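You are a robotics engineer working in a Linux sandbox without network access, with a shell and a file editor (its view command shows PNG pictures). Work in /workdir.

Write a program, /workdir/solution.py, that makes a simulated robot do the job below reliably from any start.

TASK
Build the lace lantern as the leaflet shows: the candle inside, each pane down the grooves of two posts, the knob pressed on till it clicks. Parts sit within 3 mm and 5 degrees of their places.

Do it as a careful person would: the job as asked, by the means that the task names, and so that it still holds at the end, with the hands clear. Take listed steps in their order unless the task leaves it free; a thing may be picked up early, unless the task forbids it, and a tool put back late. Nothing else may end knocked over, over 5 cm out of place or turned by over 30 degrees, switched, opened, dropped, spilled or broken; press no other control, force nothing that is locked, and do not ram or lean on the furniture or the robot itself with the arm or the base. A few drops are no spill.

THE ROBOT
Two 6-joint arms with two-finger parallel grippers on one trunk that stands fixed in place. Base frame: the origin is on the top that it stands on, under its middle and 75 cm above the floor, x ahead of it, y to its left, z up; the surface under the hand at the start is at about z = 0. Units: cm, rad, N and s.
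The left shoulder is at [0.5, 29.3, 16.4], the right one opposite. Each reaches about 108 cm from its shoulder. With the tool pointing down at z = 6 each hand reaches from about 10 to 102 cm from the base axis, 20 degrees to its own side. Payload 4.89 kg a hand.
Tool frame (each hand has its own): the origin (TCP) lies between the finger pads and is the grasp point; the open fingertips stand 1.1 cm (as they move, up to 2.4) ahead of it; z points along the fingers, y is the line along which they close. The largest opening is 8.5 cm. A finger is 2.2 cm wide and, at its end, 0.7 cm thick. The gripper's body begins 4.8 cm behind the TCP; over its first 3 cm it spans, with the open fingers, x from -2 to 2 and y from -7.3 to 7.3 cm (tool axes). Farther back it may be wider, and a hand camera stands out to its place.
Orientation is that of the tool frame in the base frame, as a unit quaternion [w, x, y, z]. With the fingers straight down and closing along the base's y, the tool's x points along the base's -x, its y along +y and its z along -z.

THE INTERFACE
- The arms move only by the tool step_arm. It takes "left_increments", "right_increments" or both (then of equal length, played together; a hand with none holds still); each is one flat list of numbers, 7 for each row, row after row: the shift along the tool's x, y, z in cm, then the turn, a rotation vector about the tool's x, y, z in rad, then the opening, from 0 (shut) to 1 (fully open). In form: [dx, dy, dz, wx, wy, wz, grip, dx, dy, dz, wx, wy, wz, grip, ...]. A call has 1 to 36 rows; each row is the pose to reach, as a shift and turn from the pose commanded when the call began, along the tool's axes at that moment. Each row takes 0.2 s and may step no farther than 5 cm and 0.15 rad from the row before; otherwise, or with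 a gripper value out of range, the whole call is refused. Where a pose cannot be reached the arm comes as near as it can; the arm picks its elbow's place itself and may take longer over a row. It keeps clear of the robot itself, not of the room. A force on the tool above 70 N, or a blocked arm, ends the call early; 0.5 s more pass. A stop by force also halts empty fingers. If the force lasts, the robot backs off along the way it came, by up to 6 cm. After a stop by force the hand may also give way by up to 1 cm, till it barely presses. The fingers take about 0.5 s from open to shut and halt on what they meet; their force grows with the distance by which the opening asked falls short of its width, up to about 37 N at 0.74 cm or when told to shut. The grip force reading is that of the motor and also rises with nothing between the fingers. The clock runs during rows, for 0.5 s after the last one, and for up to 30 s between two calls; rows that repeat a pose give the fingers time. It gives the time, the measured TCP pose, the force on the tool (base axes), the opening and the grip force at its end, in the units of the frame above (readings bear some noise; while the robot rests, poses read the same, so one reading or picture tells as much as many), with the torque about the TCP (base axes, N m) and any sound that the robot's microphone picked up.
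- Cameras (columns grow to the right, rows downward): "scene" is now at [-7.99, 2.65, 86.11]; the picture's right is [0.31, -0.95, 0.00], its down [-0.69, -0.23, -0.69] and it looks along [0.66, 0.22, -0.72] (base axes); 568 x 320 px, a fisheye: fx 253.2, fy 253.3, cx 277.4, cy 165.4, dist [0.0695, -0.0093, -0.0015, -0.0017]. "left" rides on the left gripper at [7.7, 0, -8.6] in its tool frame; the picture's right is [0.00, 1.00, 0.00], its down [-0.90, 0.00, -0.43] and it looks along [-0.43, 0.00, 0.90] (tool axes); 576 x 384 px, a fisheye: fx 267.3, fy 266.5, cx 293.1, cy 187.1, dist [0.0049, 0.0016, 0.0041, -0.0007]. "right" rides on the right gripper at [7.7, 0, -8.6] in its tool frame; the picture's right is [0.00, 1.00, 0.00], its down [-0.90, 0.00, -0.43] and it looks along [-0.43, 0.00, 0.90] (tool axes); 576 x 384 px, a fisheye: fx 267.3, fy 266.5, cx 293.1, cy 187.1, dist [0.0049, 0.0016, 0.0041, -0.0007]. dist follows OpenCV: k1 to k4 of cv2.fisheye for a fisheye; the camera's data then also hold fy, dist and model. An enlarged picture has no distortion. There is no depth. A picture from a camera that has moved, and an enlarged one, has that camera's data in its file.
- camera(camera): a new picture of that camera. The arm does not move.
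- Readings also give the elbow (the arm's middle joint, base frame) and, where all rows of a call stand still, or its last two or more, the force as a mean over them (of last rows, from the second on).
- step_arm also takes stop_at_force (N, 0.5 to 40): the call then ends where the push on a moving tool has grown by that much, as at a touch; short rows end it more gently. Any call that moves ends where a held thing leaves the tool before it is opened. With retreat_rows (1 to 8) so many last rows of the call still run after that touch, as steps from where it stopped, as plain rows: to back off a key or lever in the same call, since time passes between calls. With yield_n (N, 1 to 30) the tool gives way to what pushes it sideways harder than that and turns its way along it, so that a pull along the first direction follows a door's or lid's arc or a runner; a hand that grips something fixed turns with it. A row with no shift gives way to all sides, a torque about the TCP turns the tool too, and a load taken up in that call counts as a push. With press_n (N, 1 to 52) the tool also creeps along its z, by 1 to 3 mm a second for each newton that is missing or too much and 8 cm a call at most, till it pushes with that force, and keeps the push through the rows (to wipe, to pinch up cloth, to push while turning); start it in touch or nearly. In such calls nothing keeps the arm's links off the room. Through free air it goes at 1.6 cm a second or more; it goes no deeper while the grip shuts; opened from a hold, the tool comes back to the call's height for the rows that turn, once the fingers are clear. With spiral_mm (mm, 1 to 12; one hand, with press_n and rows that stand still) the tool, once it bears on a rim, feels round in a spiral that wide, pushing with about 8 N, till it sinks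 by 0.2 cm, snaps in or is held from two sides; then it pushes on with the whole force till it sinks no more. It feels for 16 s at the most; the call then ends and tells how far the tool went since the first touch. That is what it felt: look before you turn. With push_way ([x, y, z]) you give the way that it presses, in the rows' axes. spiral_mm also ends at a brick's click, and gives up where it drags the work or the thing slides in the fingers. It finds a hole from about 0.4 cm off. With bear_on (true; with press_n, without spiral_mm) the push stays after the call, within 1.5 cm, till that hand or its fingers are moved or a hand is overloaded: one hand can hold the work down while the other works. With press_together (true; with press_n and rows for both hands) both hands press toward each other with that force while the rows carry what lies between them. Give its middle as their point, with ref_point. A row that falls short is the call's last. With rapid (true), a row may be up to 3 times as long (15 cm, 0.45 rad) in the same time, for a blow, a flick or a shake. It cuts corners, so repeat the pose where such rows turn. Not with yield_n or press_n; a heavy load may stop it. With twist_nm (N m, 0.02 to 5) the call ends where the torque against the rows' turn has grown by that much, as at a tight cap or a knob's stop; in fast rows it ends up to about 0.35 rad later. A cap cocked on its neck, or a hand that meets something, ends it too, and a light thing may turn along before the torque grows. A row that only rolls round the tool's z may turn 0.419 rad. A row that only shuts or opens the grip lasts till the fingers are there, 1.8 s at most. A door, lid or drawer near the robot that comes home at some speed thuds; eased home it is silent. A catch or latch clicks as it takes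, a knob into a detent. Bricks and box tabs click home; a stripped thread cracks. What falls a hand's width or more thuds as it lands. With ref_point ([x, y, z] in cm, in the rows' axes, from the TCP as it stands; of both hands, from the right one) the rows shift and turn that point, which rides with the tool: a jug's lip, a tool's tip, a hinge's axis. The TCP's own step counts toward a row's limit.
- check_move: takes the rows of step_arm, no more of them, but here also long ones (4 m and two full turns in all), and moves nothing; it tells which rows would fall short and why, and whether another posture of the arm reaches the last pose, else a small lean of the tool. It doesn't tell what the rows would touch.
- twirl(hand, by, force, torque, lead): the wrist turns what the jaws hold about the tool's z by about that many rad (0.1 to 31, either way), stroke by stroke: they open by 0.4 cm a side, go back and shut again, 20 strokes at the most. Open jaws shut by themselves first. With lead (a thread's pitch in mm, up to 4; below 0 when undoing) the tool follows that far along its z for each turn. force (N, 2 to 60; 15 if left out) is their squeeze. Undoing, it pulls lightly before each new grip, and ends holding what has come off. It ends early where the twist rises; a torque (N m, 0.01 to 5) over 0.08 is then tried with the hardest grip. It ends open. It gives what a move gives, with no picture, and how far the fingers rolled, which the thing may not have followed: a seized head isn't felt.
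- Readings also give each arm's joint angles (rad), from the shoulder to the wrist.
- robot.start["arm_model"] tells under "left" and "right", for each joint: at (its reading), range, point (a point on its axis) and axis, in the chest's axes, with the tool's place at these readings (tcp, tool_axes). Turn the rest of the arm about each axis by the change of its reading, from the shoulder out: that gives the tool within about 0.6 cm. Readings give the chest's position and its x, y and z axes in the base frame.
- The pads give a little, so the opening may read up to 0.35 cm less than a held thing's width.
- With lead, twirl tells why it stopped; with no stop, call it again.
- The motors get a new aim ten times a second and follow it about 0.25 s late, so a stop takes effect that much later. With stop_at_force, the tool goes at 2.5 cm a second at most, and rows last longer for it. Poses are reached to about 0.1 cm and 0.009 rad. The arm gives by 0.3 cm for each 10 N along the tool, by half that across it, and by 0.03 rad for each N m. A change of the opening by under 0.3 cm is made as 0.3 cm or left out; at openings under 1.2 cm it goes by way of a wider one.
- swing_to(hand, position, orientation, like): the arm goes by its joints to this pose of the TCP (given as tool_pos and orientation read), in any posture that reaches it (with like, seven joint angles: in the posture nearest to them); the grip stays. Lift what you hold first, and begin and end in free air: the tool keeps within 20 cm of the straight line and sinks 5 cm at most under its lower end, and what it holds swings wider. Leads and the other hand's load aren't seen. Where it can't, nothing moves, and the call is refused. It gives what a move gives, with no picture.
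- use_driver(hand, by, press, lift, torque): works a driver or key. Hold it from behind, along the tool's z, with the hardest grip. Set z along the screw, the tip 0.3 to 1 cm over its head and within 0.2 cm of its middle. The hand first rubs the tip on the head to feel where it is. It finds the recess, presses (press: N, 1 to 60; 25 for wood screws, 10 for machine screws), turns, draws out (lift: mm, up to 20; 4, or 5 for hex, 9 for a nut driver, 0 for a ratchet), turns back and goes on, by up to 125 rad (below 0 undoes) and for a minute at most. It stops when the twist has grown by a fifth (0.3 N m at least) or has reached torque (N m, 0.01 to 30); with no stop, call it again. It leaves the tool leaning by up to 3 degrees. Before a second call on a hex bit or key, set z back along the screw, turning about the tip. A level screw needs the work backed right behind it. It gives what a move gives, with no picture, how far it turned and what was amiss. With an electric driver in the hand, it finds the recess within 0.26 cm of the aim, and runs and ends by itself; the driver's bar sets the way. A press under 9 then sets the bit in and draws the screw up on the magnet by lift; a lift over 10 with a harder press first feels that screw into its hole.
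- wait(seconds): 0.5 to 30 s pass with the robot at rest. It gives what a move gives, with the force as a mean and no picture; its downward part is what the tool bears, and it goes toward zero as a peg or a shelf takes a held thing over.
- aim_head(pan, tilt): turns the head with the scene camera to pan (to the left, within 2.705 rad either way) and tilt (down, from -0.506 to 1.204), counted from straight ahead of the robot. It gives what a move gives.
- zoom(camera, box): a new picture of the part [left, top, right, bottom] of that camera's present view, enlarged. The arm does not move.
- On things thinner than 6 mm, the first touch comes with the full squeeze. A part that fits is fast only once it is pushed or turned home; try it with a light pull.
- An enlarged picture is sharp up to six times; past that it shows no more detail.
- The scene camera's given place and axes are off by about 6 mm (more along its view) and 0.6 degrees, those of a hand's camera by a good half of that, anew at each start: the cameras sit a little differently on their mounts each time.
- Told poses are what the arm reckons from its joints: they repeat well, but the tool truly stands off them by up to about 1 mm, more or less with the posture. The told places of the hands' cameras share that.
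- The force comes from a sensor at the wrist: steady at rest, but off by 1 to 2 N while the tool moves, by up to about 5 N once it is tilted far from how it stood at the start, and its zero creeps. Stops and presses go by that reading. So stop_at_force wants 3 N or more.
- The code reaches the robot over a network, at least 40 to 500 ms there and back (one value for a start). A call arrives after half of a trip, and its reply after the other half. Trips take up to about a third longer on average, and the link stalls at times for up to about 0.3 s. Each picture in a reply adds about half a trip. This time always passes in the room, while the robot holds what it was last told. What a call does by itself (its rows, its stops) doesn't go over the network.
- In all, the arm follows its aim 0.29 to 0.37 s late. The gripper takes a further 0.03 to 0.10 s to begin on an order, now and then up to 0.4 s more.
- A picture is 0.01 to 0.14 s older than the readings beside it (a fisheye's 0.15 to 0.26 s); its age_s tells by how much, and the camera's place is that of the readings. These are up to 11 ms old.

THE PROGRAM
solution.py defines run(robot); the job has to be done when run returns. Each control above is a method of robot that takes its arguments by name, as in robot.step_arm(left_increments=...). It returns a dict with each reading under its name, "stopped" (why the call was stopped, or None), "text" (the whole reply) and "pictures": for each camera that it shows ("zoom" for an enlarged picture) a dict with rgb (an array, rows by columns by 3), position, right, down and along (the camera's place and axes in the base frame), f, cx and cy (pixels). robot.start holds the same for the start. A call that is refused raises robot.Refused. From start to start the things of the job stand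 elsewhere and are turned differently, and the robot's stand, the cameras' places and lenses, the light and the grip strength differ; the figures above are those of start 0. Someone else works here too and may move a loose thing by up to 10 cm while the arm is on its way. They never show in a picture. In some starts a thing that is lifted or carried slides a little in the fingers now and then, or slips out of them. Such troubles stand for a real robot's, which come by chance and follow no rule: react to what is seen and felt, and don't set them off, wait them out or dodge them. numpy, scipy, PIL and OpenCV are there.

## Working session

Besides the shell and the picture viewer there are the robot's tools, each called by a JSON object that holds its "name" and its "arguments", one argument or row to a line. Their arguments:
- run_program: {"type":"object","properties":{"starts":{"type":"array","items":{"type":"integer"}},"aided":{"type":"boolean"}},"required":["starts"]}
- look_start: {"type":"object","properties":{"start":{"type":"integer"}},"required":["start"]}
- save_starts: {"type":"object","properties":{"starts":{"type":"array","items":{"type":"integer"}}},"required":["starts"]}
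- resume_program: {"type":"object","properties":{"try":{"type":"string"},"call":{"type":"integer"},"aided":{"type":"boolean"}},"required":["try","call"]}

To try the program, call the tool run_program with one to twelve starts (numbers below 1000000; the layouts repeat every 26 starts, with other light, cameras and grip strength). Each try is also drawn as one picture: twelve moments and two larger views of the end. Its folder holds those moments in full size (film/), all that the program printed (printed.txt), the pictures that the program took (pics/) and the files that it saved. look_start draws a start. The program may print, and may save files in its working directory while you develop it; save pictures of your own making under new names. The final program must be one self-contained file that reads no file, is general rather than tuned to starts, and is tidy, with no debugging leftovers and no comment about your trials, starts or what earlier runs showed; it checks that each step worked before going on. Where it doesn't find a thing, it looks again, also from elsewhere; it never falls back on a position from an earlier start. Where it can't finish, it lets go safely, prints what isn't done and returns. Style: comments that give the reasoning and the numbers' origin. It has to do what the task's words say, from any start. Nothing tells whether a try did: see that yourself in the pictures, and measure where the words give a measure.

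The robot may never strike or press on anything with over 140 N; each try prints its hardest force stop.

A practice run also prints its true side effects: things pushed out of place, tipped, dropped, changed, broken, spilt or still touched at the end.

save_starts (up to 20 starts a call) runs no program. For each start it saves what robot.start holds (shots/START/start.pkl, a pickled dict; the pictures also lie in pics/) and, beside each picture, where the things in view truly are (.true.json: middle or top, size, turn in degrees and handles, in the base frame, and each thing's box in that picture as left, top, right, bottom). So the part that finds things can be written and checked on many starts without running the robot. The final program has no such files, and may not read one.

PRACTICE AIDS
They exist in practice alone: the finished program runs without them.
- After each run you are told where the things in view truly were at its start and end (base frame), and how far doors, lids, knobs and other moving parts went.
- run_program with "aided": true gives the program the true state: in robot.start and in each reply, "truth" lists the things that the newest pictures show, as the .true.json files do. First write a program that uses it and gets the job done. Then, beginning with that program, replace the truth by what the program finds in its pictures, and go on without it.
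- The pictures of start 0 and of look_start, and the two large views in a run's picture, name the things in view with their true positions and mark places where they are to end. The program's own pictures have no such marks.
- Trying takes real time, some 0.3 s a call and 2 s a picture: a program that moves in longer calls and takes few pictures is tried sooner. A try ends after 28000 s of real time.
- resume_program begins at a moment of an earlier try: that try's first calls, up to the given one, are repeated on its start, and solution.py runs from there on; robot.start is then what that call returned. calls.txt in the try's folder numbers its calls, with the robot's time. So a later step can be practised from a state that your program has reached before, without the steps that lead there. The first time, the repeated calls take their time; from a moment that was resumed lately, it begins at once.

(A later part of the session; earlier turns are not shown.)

View /workdir/pics/m0.png

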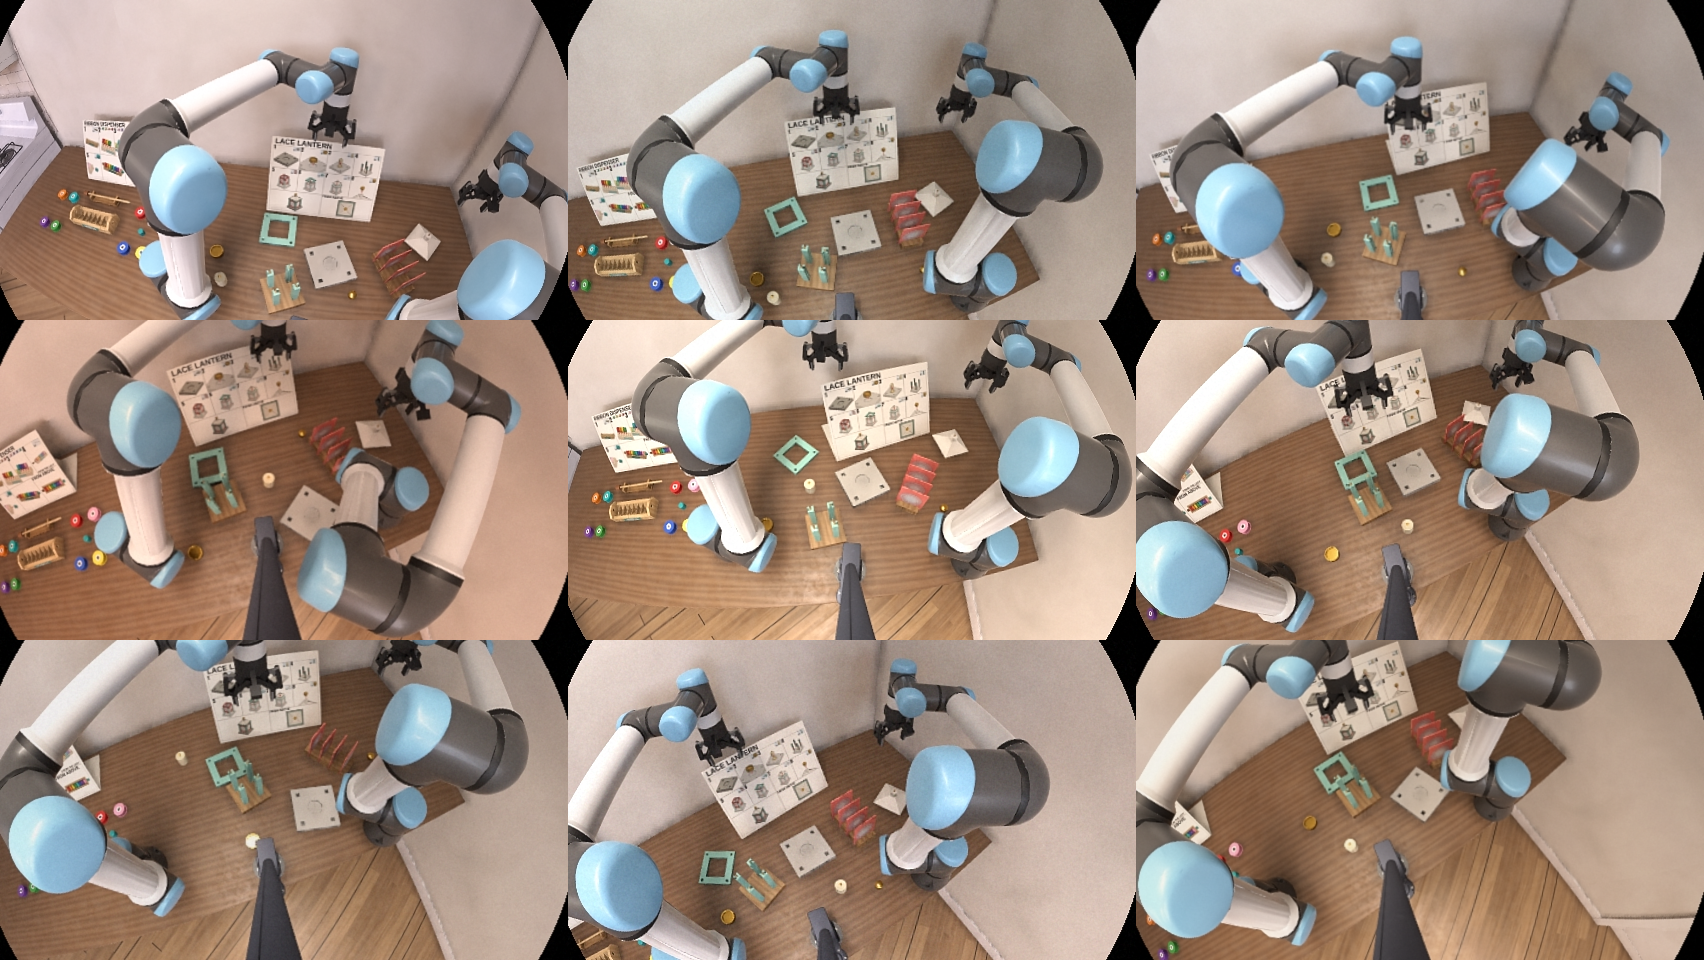

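View /workdir/pics/m1.png

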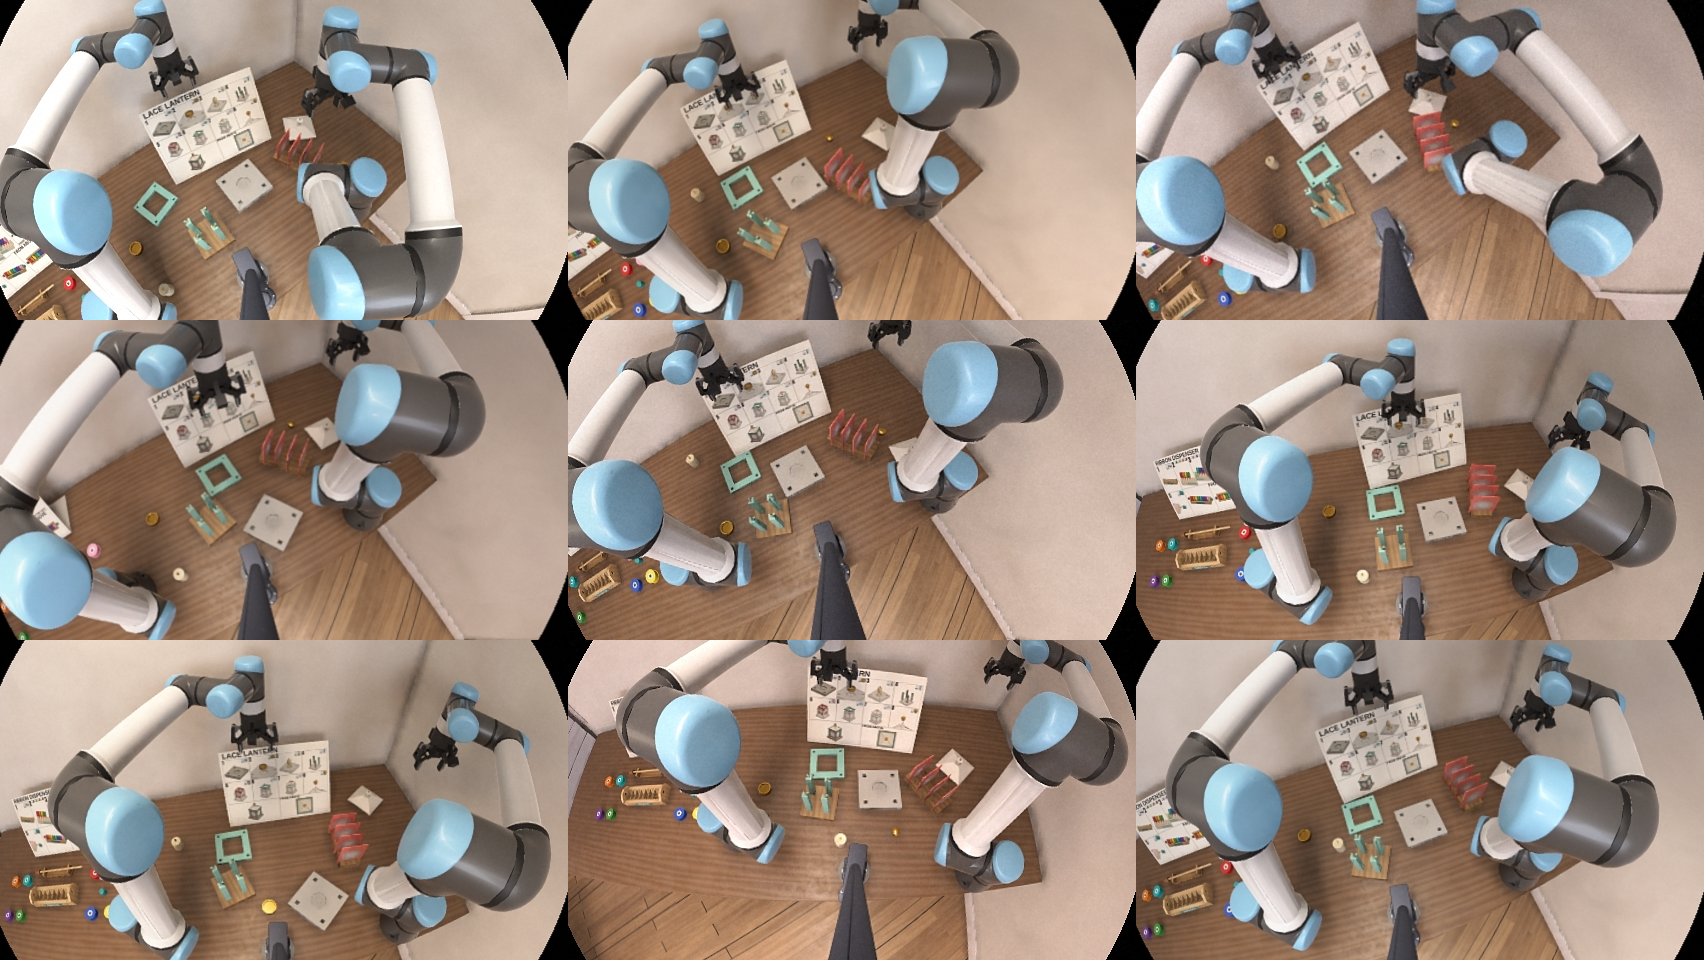

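View /workdir/pics/m2.png

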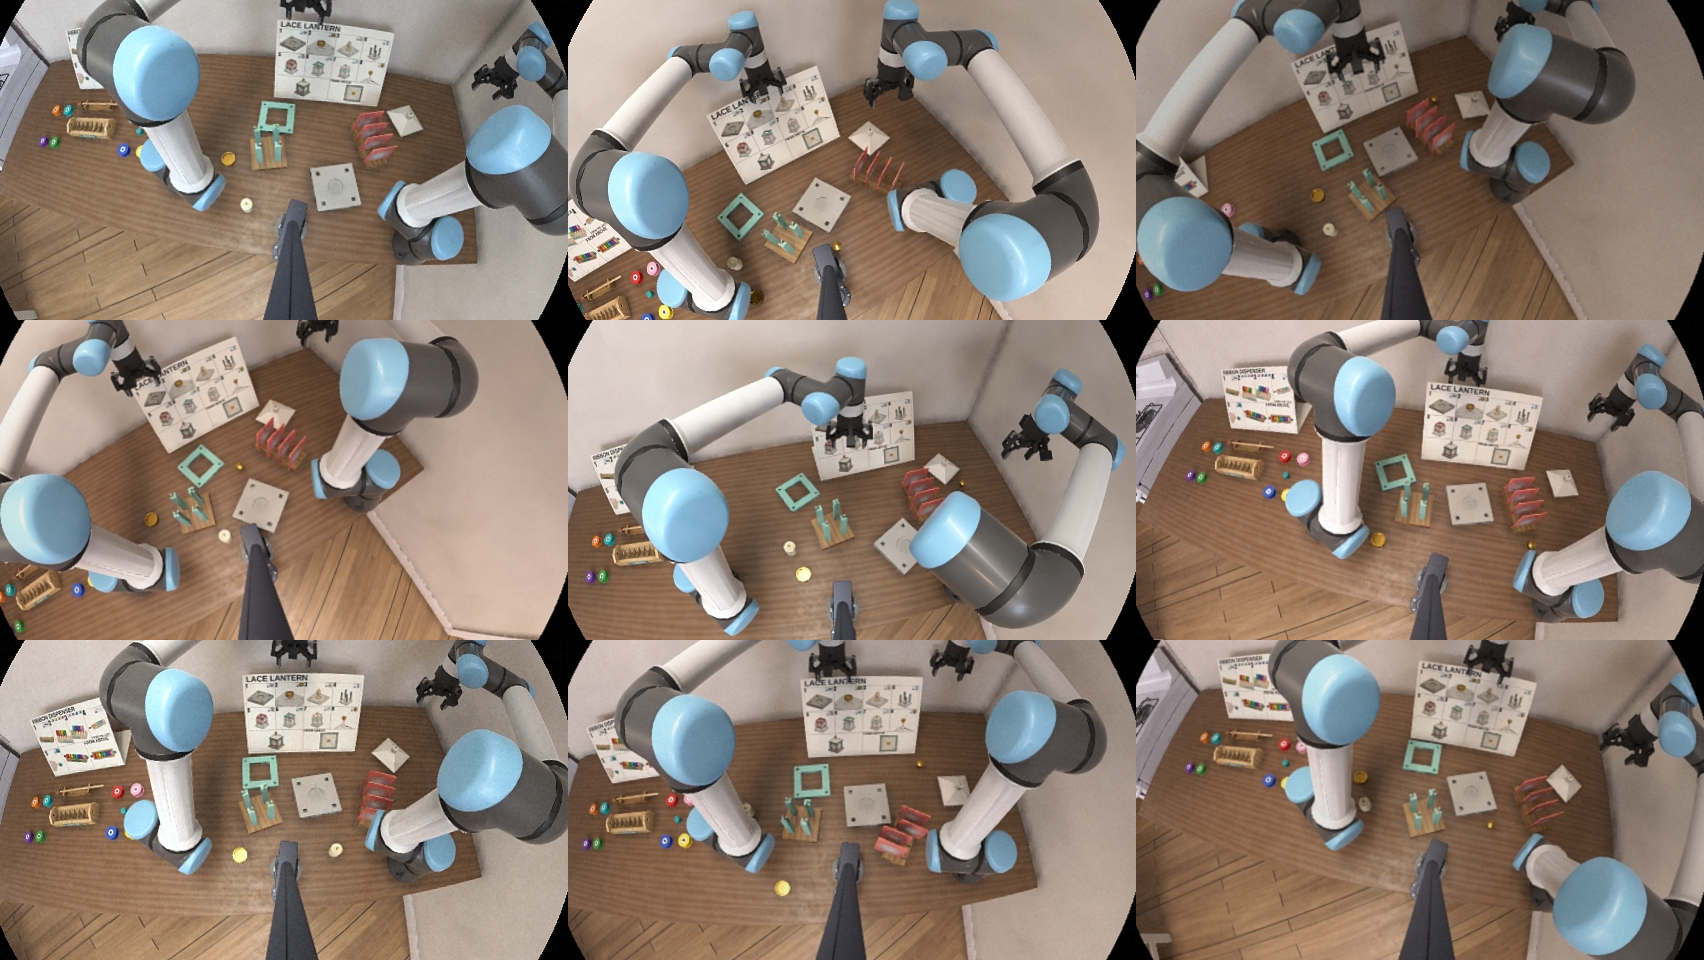

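```bash
mkdir -p /workdir/dev; cd /workdir; cat > dev/base.py <<'EOF'
import numpy as np, cv2, json, pickle
from scipy.spatial.transform import Rotation as Rot

def q2R(q): return Rot.from_quat([q[1],q[2],q[3],q[0]]).as_matrix()
def R2q(R):
    q=Rot.from_matrix(R).as_quat(); return [float(q[3]),float(q[0]),float(q[1]),float(q[2])]
DOWN=np.diag([-1.,1,-1])
def Rz(a): return Rot.from_rotvec([0,0,a]).as_matrix()
def down(yaw_deg, pitch_deg=0):
    return Rz(np.radians(yaw_deg))@DOWN@Rot.from_rotvec([0,np.radians(pitch_deg),0]).as_matrix()
class X:
    def __init__(s,robot):
        s.r=robot; s.last=robot.start; s.grip={'left':1.,'right':1.}; s.n=0
    def pose(s,h): return np.array(s.last[h+'_tool_pos']),q2R(s.last[h+'_orientation'])
    def move(s,h,p,R=None,grip=None,step=4.,**kw):
        p0,R0=s.pose(h)
        if R is None: R=R0
        if grip is not None: s.grip[h]=grip
        d=R0.T@(np.array(p,float)-p0); w=Rot.from_matrix(R0.T@R).as_rotvec()
        n=int(max(1,np.ceil(np.linalg.norm(d)/step),np.ceil(np.linalg.norm(w)/0.14)))
        rows=[]
        for i in range(1,n+1): rows+=list(d*i/n)+list(w*i/n)+[s.grip[h]]
        s.last=s.r.step_arm(**{h+'_increments':[float(v) for v in rows]},**kw)
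        if s.last['stopped']: print('STOP',s.last['stopped'])
        return s.last
    def save(s,name,pic):
        cv2.imwrite(name+'.png',pic['rgb'][:,:,::-1])
        json.dump({k:(v.tolist() if hasattr(v,'tolist') else v) for k,v in pic.items() if k!='rgb'},open(name+'.json','w'))
def project(pic,P):
    P=np.atleast_2d(P)-pic['position']
    x,y,z=P@pic['right'],P@pic['down'],P@pic['along']
    if pic.get('model')=='fisheye':
        r=np.hypot(x,y); t=np.arctan2(r,z); k=pic['dist']
        td=t*(1+k[0]*t**2+k[1]*t**4+k[2]*t**6+k[3]*t**8); sc=td/np.maximum(r,1e-9)
    else: sc=1/z
    return np.c_[pic['f']*x*sc+pic['cx'],pic.get('fy',pic['f'])*y*sc+pic['cy']]
EOF
cat dev/base.py > solution.py; cat >> solution.py <<'EOF'
def run(robot):
    x=X(robot)
    r=x.move('left',[45,35,40]); print(r['text'], list(r['pictures']))
    r=robot.aim_head(pan=0.0,tilt=0.9); print(r['text'], list(r['pictures']))
    r=robot.camera(camera='scene'); pic=r['pictures']['scene']
    u=project(pic,[58.4,5.2,13.3])[0]
    r=robot.zoom(camera='scene',box=[int(u[0]-70),int(u[1]-55),int(u[0]+70),int(u[1]+55)]); print(r['text'])
    print({k:(v.shape if k=='rgb' else v) for k,v in r['pictures']['zoom'].items()})
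    x.save('leaf',r['pictures']['zoom'])
    for i in range(4):
      for j in range(3):
        b=[int(u[0]-65+i*28),int(u[1]-45+j*28)]
        r=robot.zoom(camera='scene',box=[b[0],b[1],b[0]+44,b[1]+40])
        x.save(f'leaf{i}{j}',r['pictures']['zoom'])
    # hand camera towards the leaflet
    x.last=robot.wait(seconds=0.5)
    x.move('left',[38,8,32],down(10,-15))
    r=robot.camera(camera='left')
    for i in range(3):
      for j in range(2):
        b=[100+i*120,20+j*120]
        r=robot.zoom(camera='left',box=[b[0],b[1],b[0]+170,b[1]+140])
        x.save(f'hl{i}{j}',r['pictures']['zoom'])
    print({k:(v.shape if k=='rgb' else v) for k,v in r['pictures']['zoom'].items()})
EOF
```

```text
(no output)
```

{"name": "run_program", "arguments": {
  "starts": [0],
  "aided": true
}}

```text
start 0: the program ran to its end; ended at 22 s after 25 calls; force stops 0; side effects: none; picture: runs/004_start0/film.png
truly, at the start (base frame, cm): lantern base middle [30.0, -4.9, 1.1], turned -59.0 degrees; candle cup middle [21.5, 34.7, 0.9], turned -117.0 degrees; flameless candle middle [12.3, 28.4, 3.2], turned 175.0 degrees; corner post middle [11.4, 8.7, 8.0], turned -55.0 degrees; lace pane middle [27.3, -31.8, 6.6], turned -54.0 degrees; corner post middle [16.3, 12.2, 8.0], turned 35.0 degrees; lace pane middle [30.9, -29.2, 6.6], turned -54.0 degrees; corner post middle [14.8, 3.8, 8.0], turned -55.0 degrees; lace pane middle [34.6, -26.5, 6.6], turned -54.0 degrees; corner post middle [19.7, 7.2, 8.0], turned -145.0 degrees; lace pane middle [38.2, -23.9, 6.6], turned -54.0 degrees; top frame middle [38.2, 16.6, 0.6], turned -79.0 degrees; lantern roof middle [49.1, -40.3, 3.5], turned -32.0 degrees; roof knob middle [20.9, -14.7, 1.6], turned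 -156.0 degrees; leaflet middle [58.4, 5.2, 13.3], turned -80.0 degrees; pane rack middle [32.8, -27.8, 1.5], turned -54.0 degrees
truly, at the end (base frame, cm): lantern base middle [30.0, -4.9, 1.1], turned -59.0 degrees; candle cup middle [21.5, 34.7, 0.9], turned -117.0 degrees; flameless candle middle [12.3, 28.4, 3.2], turned 175.0 degrees; corner post middle [11.4, 8.7, 8.0], turned -55.0 degrees; lace pane middle [27.3, -31.8, 6.6], turned -54.0 degrees; corner post middle [16.3, 12.2, 8.0], turned 35.0 degrees; lace pane middle [30.9, -29.2, 6.6], turned -54.0 degrees; corner post middle [14.8, 3.8, 8.0], turned -55.0 degrees; lace pane middle [34.6, -26.5, 6.6], turned -54.0 degrees; corner post middle [19.7, 7.2, 8.0], turned -145.0 degrees; lace pane middle [38.2, -23.9, 6.6], turned -54.0 degrees; top frame middle [38.2, 16.6, 0.6], turned -79.0 degrees; lantern roof middle [49.1, -40.3, 3.5], turned -32.0 degrees; roof knob middle [20.9, -14.7, 1.6], turned -156.0 degrees; leaflet middle [58.4, 5.2, 13.3], turned -80.0 degrees; pane rack middle [32.8, -27.8, 1.5], turned -54.0 degrees
clock: 3.5
left_tool_pos: [45.11, 35.02, 39.99]
left_orientation: [0.0, -0.001, 1.0, 0.0]
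left_contact_force: [-0.2, -0.6, -0.3]
left_moment: [0.08, -0.04, 0.0]
left_width: 8.52
left_gripper_force: 0.0
left_joint angles: [-0.168, -0.267, 0.0, 1.663, 1.396, 1.571, -0.166]
left_elbow: [-4.9, 39.38, 57.39]
right_tool_pos: [49.61, -46.52, 26.91]
right_orientation: [0.0, 0.0, 1.0, 0.0]
right_contact_force: [0.2, 0.3, -0.1]
right_moment: [-0.04, 0.03, 0.0]
right_width: 8.52
right_gripper_force: 0.1
right_joint angles: [-0.414, -0.159, 0.0, 1.916, 1.758, 1.571, -0.414]
right_elbow: [0.09, -38.58, 58.39]
left joints allow a turn about the tool's z of: [2.793, -3.142]
chest position: [0.0, 0.02, 16.4]
chest axes: [[1.0, 0.0, 0.0], [0.0, 1.0, 0.0], [0.0, 0.0, 1.0]]
head pan, tilt: [0.319, 0.806] []
clock: 5.1
left_tool_pos: [45.11, 35.02, 39.98]
left_orientation: [0.0, -0.001, 1.0, 0.0]
left_contact_force: [-0.1, -0.5, -0.4]
left_moment: [0.06, -0.03, 0.0]
left_width: 8.52
left_gripper_force: 0.1
left_joint angles: [-0.168, -0.267, 0.0, 1.663, 1.396, 1.571, -0.166]
left_elbow: [-4.9, 39.38, 57.39]
right_tool_pos: [49.61, -46.52, 26.91]
right_orientation: [0.0, 0.0, 1.0, 0.0]
right_contact_force: [-0.1, -0.1, -0.4]
right_moment: [0.01, -0.01, 0.0]
right_width: 8.52
right_gripper_force: 0.1
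right_joint angles: [-0.414, -0.159, 0.0, 1.916, 1.758, 1.571, -0.414]
right_elbow: [0.09, -38.58, 58.39]
chest position: [0.0, 0.02, 16.4]
chest axes: [[1.0, 0.0, 0.0], [0.0, 1.0, 0.0], [0.0, 0.0, 1.0]]
head pan, tilt: [-0.002, 0.901] []
3.87 times; it has an f, cx and cy of its own
{'position': array([-8.090e+00, -1.000e-02,  8.534e+01]), 'right': array([-0.0011, -1.    ,  0.    ]), 'down': array([-0.7838,  0.0009, -0.621 ]), 'along': array([ 6.210e-01, -7.000e-04, -7.838e-01]), 'f': 980.8, 'cx': 344.7, 'cy': 364.6, 'age_s': 0.165, 'rgb': (568, 568, 3)}
{'position': array([28.39,  6.35, 38.45]), 'right': array([-1.702e-01,  9.854e-01, -6.000e-04]), 'down': array([0.7512, 0.1301, 0.6472]), 'along': array([ 0.6378,  0.1098, -0.7624]), 'f': 620.6, 'cx': -110.4, 'cy': 211.9, 'age_s': 0.175, 'rgb': (576, 576, 3)}
```

```bash
cd /workdir/runs/004_start0; ls . pics; cat calls.txt | head -30; python3 -c "
from PIL import Image
M=Image.new('RGB',(576*3,576*2))
for i in range(3):
  for j in range(2):
    M.paste(Image.open(f'hl{i}{j}.png').rotate(180),(576*(2-i),576*(1-j)))
M.save('/workdir/pics/a.png')
M=Image.new('RGB',(450*4,450*3))
for i in range(4):
  for j in range(3):
    M.paste(Image.open(f'leaf{i}{j}.png').resize((450,450)),(450*i,450*j))
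M.save('/workdir/pics/b.png')
"
```

```text
.:
calls.txt
film
film.png
hl00.json
hl00.png
hl01.json
hl01.png
hl10.json
hl10.png
hl11.json
hl11.png
hl20.json
hl20.png
hl21.json
hl21.png
leaf.json
leaf.png
leaf00.json
leaf00.png
leaf01.json
leaf01.png
leaf02.json
leaf02.png
leaf10.json
leaf10.png
leaf11.json
leaf11.png
leaf12.json
leaf12.png
leaf20.json
leaf20.png
leaf21.json
leaf21.png
leaf22.json
leaf22.png
leaf30.json
leaf30.png
leaf31.json
leaf31.png
leaf32.json
leaf32.png
pics
printed.txt
solution.py

pics:
000_left.json
000_left.png
000_right.json
000_right.png
000_scene.json
000_scene.png
004_scene.json
004_scene.png
005_zoom.json
005_zoom.png
006_zoom.json
006_zoom.png
007_zoom.json
007_zoom.png
008_zoom.json
008_zoom.png
009_zoom.json
009_zoom.png
010_zoom.json
010_zoom.png
011_zoom.json
011_zoom.png
012_zoom.json
012_zoom.png
013_zoom.json
013_zoom.png
015_zoom.json
015_zoom.png
016_zoom.json
016_zoom.png
017_zoom.json
017_zoom.png
018_zoom.json
018_zoom.png
022_left.json
022_left.png
023_zoom.json
023_zoom.png
024_zoom.json
024_zoom.png
025_zoom.json
025_zoom.png
026_zoom.json
026_zoom.png
027_zoom.json
027_zoom.png
028_zoom.json
028_zoom.png
1 3.5 s step_arm
2 5.1 s aim_head
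3 5.5 s camera
4 6.0 s zoom
5 6.6 s zoom
6 7.2 s zoom
7 7.8 s zoom
8 8.5 s zoom
9 9.1 s zoom
10 9.7 s zoom
11 10.3 s zoom
12 10.8 s zoom
13 11.5 s zoom
14 12.0 s zoom
15 12.7 s zoom
16 13.2 s zoom
17 14.8 s wait
18 17.4 s step_arm
19 17.8 s camera
20 18.4 s zoom
21 19.0 s zoom
22 19.5 s zoom
23 20.1 s zoom
24 20.7 s zoom
25 21.3 s zoom
```

View /workdir/pics/a.png

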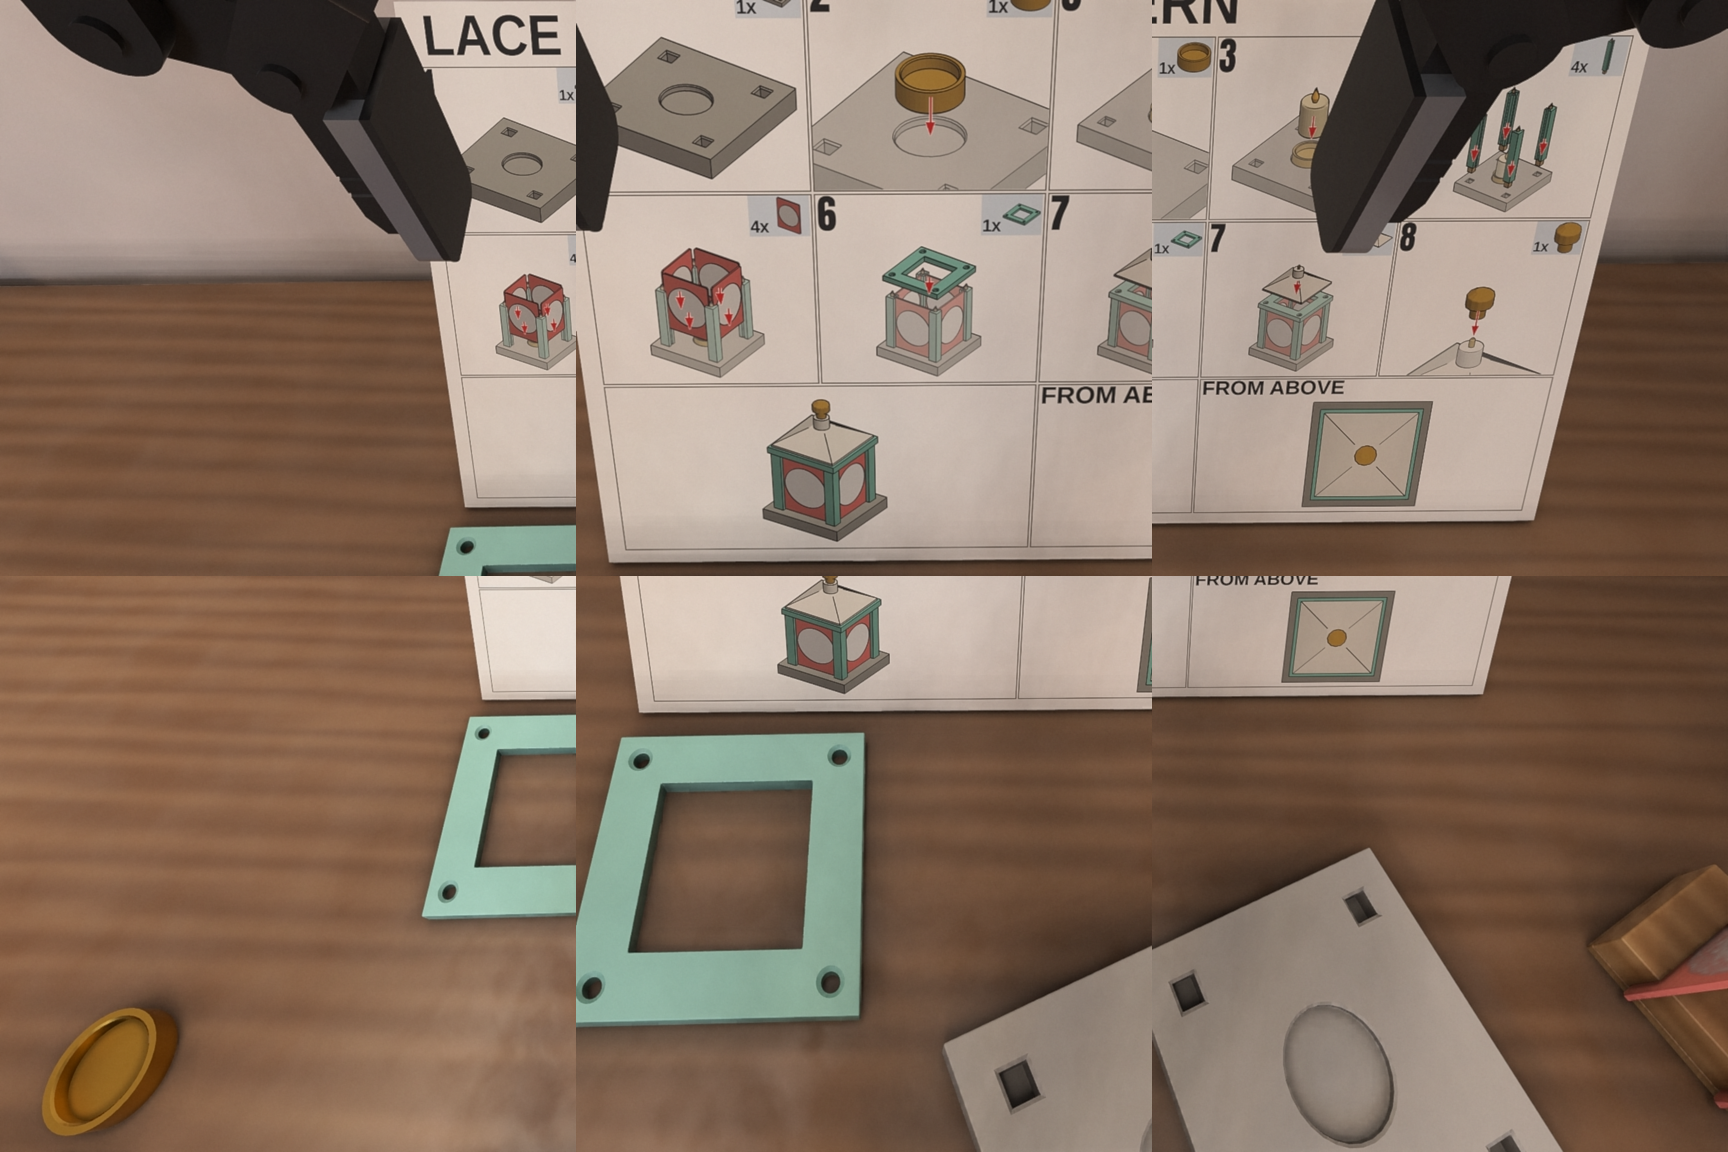

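View /workdir/runs/004_start0/leaf.png

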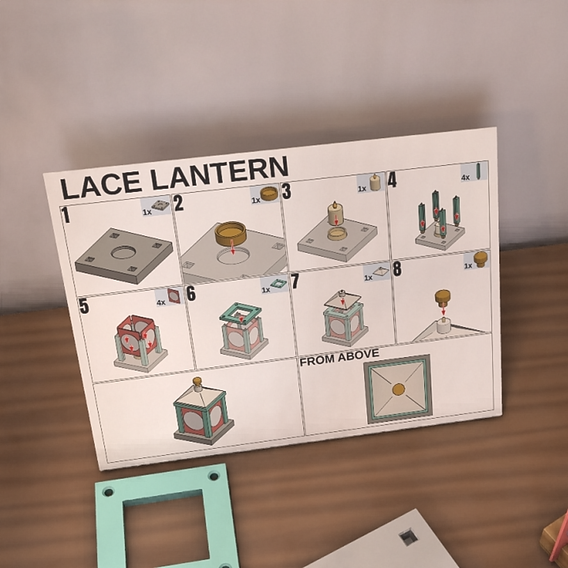

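```bash
cd /workdir; cat >> dev/base.py <<'EOF'
CAM=np.array([7.7,0,-8.6])
def lookat(target,dist,yaw,pitch,off=-22):
    """tool pose so that the target is dist from the camera, off deg above the camera's axis"""
    R=down(yaw,pitch)
    a=np.radians(25.5+off)
    d=np.array([-np.sin(a),0,np.cos(a)])
    return np.array(target)-R@(CAM+dist*d),R
def zoomat(x,cam,pic,P,half,name):
    u=project(pic,P)[0]
    r=x.r.zoom(camera=cam,box=[int(max(0,u[0]-half)),int(max(0,u[1]-half)),int(min(576,u[0]+half)),int(min(384,u[1]+half))])
    x.save(name,r['pictures']['zoom']); return r['pictures']['zoom']
EOF
cat dev/base.py > solution.py; cat >> solution.py <<'EOF'
def run(robot):
    x=X(robot)
    def view(h,name,t,dist,yaw,pitch,half,off=-22,extra=()):
        p,R=lookat(t,dist,yaw,pitch,off)
        p0,R0=x.pose(h)
        x.move(h,[p0[0],p0[1],max(p0[2],30)]); x.move(h,[p[0],p[1],max(p[2],30)],R); x.move(h,p,R); 
        r=x.last=robot.wait(seconds=0.5)
        print(name,p,r[h+'_tool_pos'],r[h+'_joint angles'])
        pic=robot.camera(camera=h)['pictures'][h]; x.save(name+'_full',pic)
        zoomat(x,h,pic,t,half,name)
        for i,(P,hf) in enumerate(extra): zoomat(x,h,pic,P,hf,name+f'_{i}')
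    x.move('right',[45,-50,35])
    view('left','leaf',[58,5.2,15],30,10,-40,100,extra=[([62,-6,20],48),([56,17,14],48),([57,8,14],48),([58,-1,14],48),([60,-9,14],48)])
    view('left','posts_top',[15.5,8,15],17,-55,0,100,extra=[([11.4,8.7,15],48),([19.7,7.2,15],48)])
    view('left','posts_side',[15.5,8,8],28,-100,-35,110,extra=[([11.4,8.7,13],48),([16.3,12.2,3],48),([16.3,12.2,13],48)])
    view('left','base',[30,-4.9,2.2],24,-59+90,0,130,extra=[([30,-4.9,2.2],48)])
    view('left','frame',[38.2,16.6,1.2],22,11,0,130)
    view('left','cup',[21.5,34.7,1.7],18,-30,0,48)
    view('left','candle',[12.3,28.4,3.2],22,-80,-20,48)
    x.move('left',[35,35,35],down(0))
    view('right','panes_top',[32.8,-27.8,12.5],20,36,0,130)
    view('right','panes_side',[32.8,-27.8,6],30,80,-35,110,extra=[([38.2,-23.9,2],48)])
    view('right','roof',[49.1,-40.3,5],20,0,0,100,extra=[([49.1,-40.3,6],48)])
    view('right','roof_side',[49.1,-40.3,3.5],25,-20,-45,100,extra=[([49.1,-40.3,6],48)])
    view('right','knob',[20.9,-14.7,1.6],20,120,0,48)
    view('right','knob_side',[20.9,-14.7,1.6],28,130,-35,48)
EOF
```

```text
(no output)
```

{"name": "run_program", "arguments": {
  "starts": [0],
  "aided": true
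}}

```text
start 0: the program ran to its end; ended at 124 s after 94 calls; force stops 0; side effects: none; picture: runs/005_start0/film.png
truly, at the start (base frame, cm): lantern base middle [30.0, -4.9, 1.1], turned -59.0 degrees; candle cup middle [21.5, 34.7, 0.9], turned -117.0 degrees; flameless candle middle [12.3, 28.4, 3.2], turned 175.0 degrees; corner post middle [11.4, 8.7, 8.0], turned -55.0 degrees; lace pane middle [27.3, -31.8, 6.6], turned -54.0 degrees; corner post middle [16.3, 12.2, 8.0], turned 35.0 degrees; lace pane middle [30.9, -29.2, 6.6], turned -54.0 degrees; corner post middle [14.8, 3.8, 8.0], turned -55.0 degrees; lace pane middle [34.6, -26.5, 6.6], turned -54.0 degrees; corner post middle [19.7, 7.2, 8.0], turned -145.0 degrees; lace pane middle [38.2, -23.9, 6.6], turned -54.0 degrees; top frame middle [38.2, 16.6, 0.6], turned -79.0 degrees; lantern roof middle [49.1, -40.3, 3.5], turned -32.0 degrees; roof knob middle [20.9, -14.7, 1.6], turned -156.0 degrees; leaflet middle [58.4, 5.2, 13.3], turned -80.0 degrees; pane rack middle [32.8, -27.8, 1.5], turned -54.0 degrees
truly, at the end (base frame, cm): lantern base middle [30.0, -4.9, 1.1], turned -59.0 degrees; candle cup middle [21.5, 34.7, 0.9], turned -117.0 degrees; corner post middle [11.4, 8.7, 8.0], turned -55.0 degrees; lace pane middle [27.3, -31.8, 6.6], turned -54.0 degrees; corner post middle [16.3, 12.2, 8.0], turned 35.0 degrees; lace pane middle [30.9, -29.2, 6.6], turned -54.0 degrees; corner post middle [14.8, 3.8, 8.0], turned -55.0 degrees; lace pane middle [34.6, -26.5, 6.6], turned -54.0 degrees; corner post middle [19.7, 7.2, 8.0], turned -145.0 degrees; lace pane middle [38.2, -23.9, 6.6], turned -54.0 degrees; top frame middle [38.2, 16.6, 0.6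], turned -79.0 degrees; lantern roof middle [49.1, -40.3, 3.5], turned -32.0 degrees; roof knob middle [20.9, -14.7, 1.6], turned -156.0 degrees; pane rack middle [32.8, -27.8, 1.5], turned -54.0 degrees; post board middle [15.5, 8.0, 1.1], turned -55.0 degrees; leaflet middle [58.4, 5.2, 13.3], turned -80.0 degrees
leaf [48.91601352  3.59824809 35.12271351] [48.92, 3.6, 35.08] [0.705, 0.023, 0.0, 1.805, 2.314, 2.087, 0.749]
posts_top [19.3212665   2.54266587 23.36829157] [19.32, 2.48, 23.38] [0.916, -0.195, 0.0, 2.037, 1.84, 1.567, -0.051]
posts_side [16.57491378 14.09613896 27.28485937] [16.55, 14.08, 27.34] [0.063, -0.955, 0.0, 2.346, 1.312, 0.965, -1.71]
base [35.34429673 -1.68882256 17.55523516] [35.35, -1.64, 17.58] [0.721, 0.126, 0.0, 1.887, 2.016, 1.571, 1.265]
frame [44.44013738 17.81295983 14.55896557] [44.48, 17.79, 14.56] [0.262, -0.003, 0.0, 2.114, 2.11, 1.569, 0.452]
cup [27.21674306 31.39943686 11.06642637] [27.14, 31.41, 11.11] [-0.134, -0.695, 0.0, 2.623, 1.93, 1.574, -0.654]
candle [12.54389354 27.01681102 17.9275202 ] [18.52, 28.8, 29.78] [-0.665, -1.182, 0.0, 2.168, 0.918, 1.375, -1.709]
panes_top [ 38.04164474 -23.99172218  23.86269597] [38.11, -23.98, 23.87] [0.138, -0.333, 0.0, 2.122, 1.787, 1.571, -0.487]
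panes_side [ 31.50888916 -35.12225344  26.85007568] [31.45, -35.2, 26.89] [-0.881, -0.724, 0.0, 2.229, 1.075, 1.119, -2.381]
roof [ 55.57902921 -40.3         16.36269597] [55.58, -40.36, 16.38] [-0.239, 0.072, 0.0, 1.981, 2.054, 1.574, -0.239]
roof_side [ 42.33604319 -37.83812106  19.4291051 ] [42.35, -37.84, 19.5] [-0.175, -0.475, 0.0, 2.724, 3.028, 1.695, 0.122]
knob [17.6604854  -9.08899611 12.96269597] [17.62, -9.08, 13.01] [0.836, -0.269, 0.0, 2.379, 2.105, 1.567, -1.251]
knob_side [ 24.87897212 -19.44195432  20.88485937] [24.81, -19.55, 20.82] [-0.052, -0.492, 0.0, 2.29, 1.353, 1.145, -2.419]
```

```bash
cd /workdir; cat > dev/mont.py <<'EOF'
import sys
from PIL import Image, ImageDraw
def mont(out,files,cols=3,size=576,rot=False):
    ims=[Image.open(f).convert('RGB') for f in files]
    h=max(int(im.size[1]*size/im.size[0]) for im in ims)
    M=Image.new('RGB',(size*cols,h*((len(files)+cols-1)//cols)))
    for i,(f,im) in enumerate(zip(files,ims)):
        if rot: im=im.rotate(180)
        im=im.resize((size,int(im.size[1]*size/im.size[0])),Image.LANCZOS)
        ImageDraw.Draw(im).text((4,4),'/'.join(f.split('/')[-2:]),fill=(255,255,0))
        M.paste(im,(size*(i%cols),h*(i//cols)))
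    M.save(out)
if __name__=='__main__':
    a=sys.argv[1:]
    mont('/workdir/pics/'+a[0]+'.png',a[4:],int(a[1]),int(a[2]),int(a[3]))
EOF
cd runs/005_start0; python3 ../../dev/mont.py a 3 576 1 leaf_?.png leaf.png;  python3 ../../dev/mont.py b 3 576 1 posts_top.png posts_top_?.png posts_side.png posts_side_[12].png; python3 ../../dev/mont.py c 3 576 1 base.png base_0.png frame.png cup.png candle.png knob.png;  python3 ../../dev/mont.py d 3 576 1 panes_top.png panes_side.png panes_side_0.png roof.png roof_side.png knob_side.png
```

```text
(no output)
```

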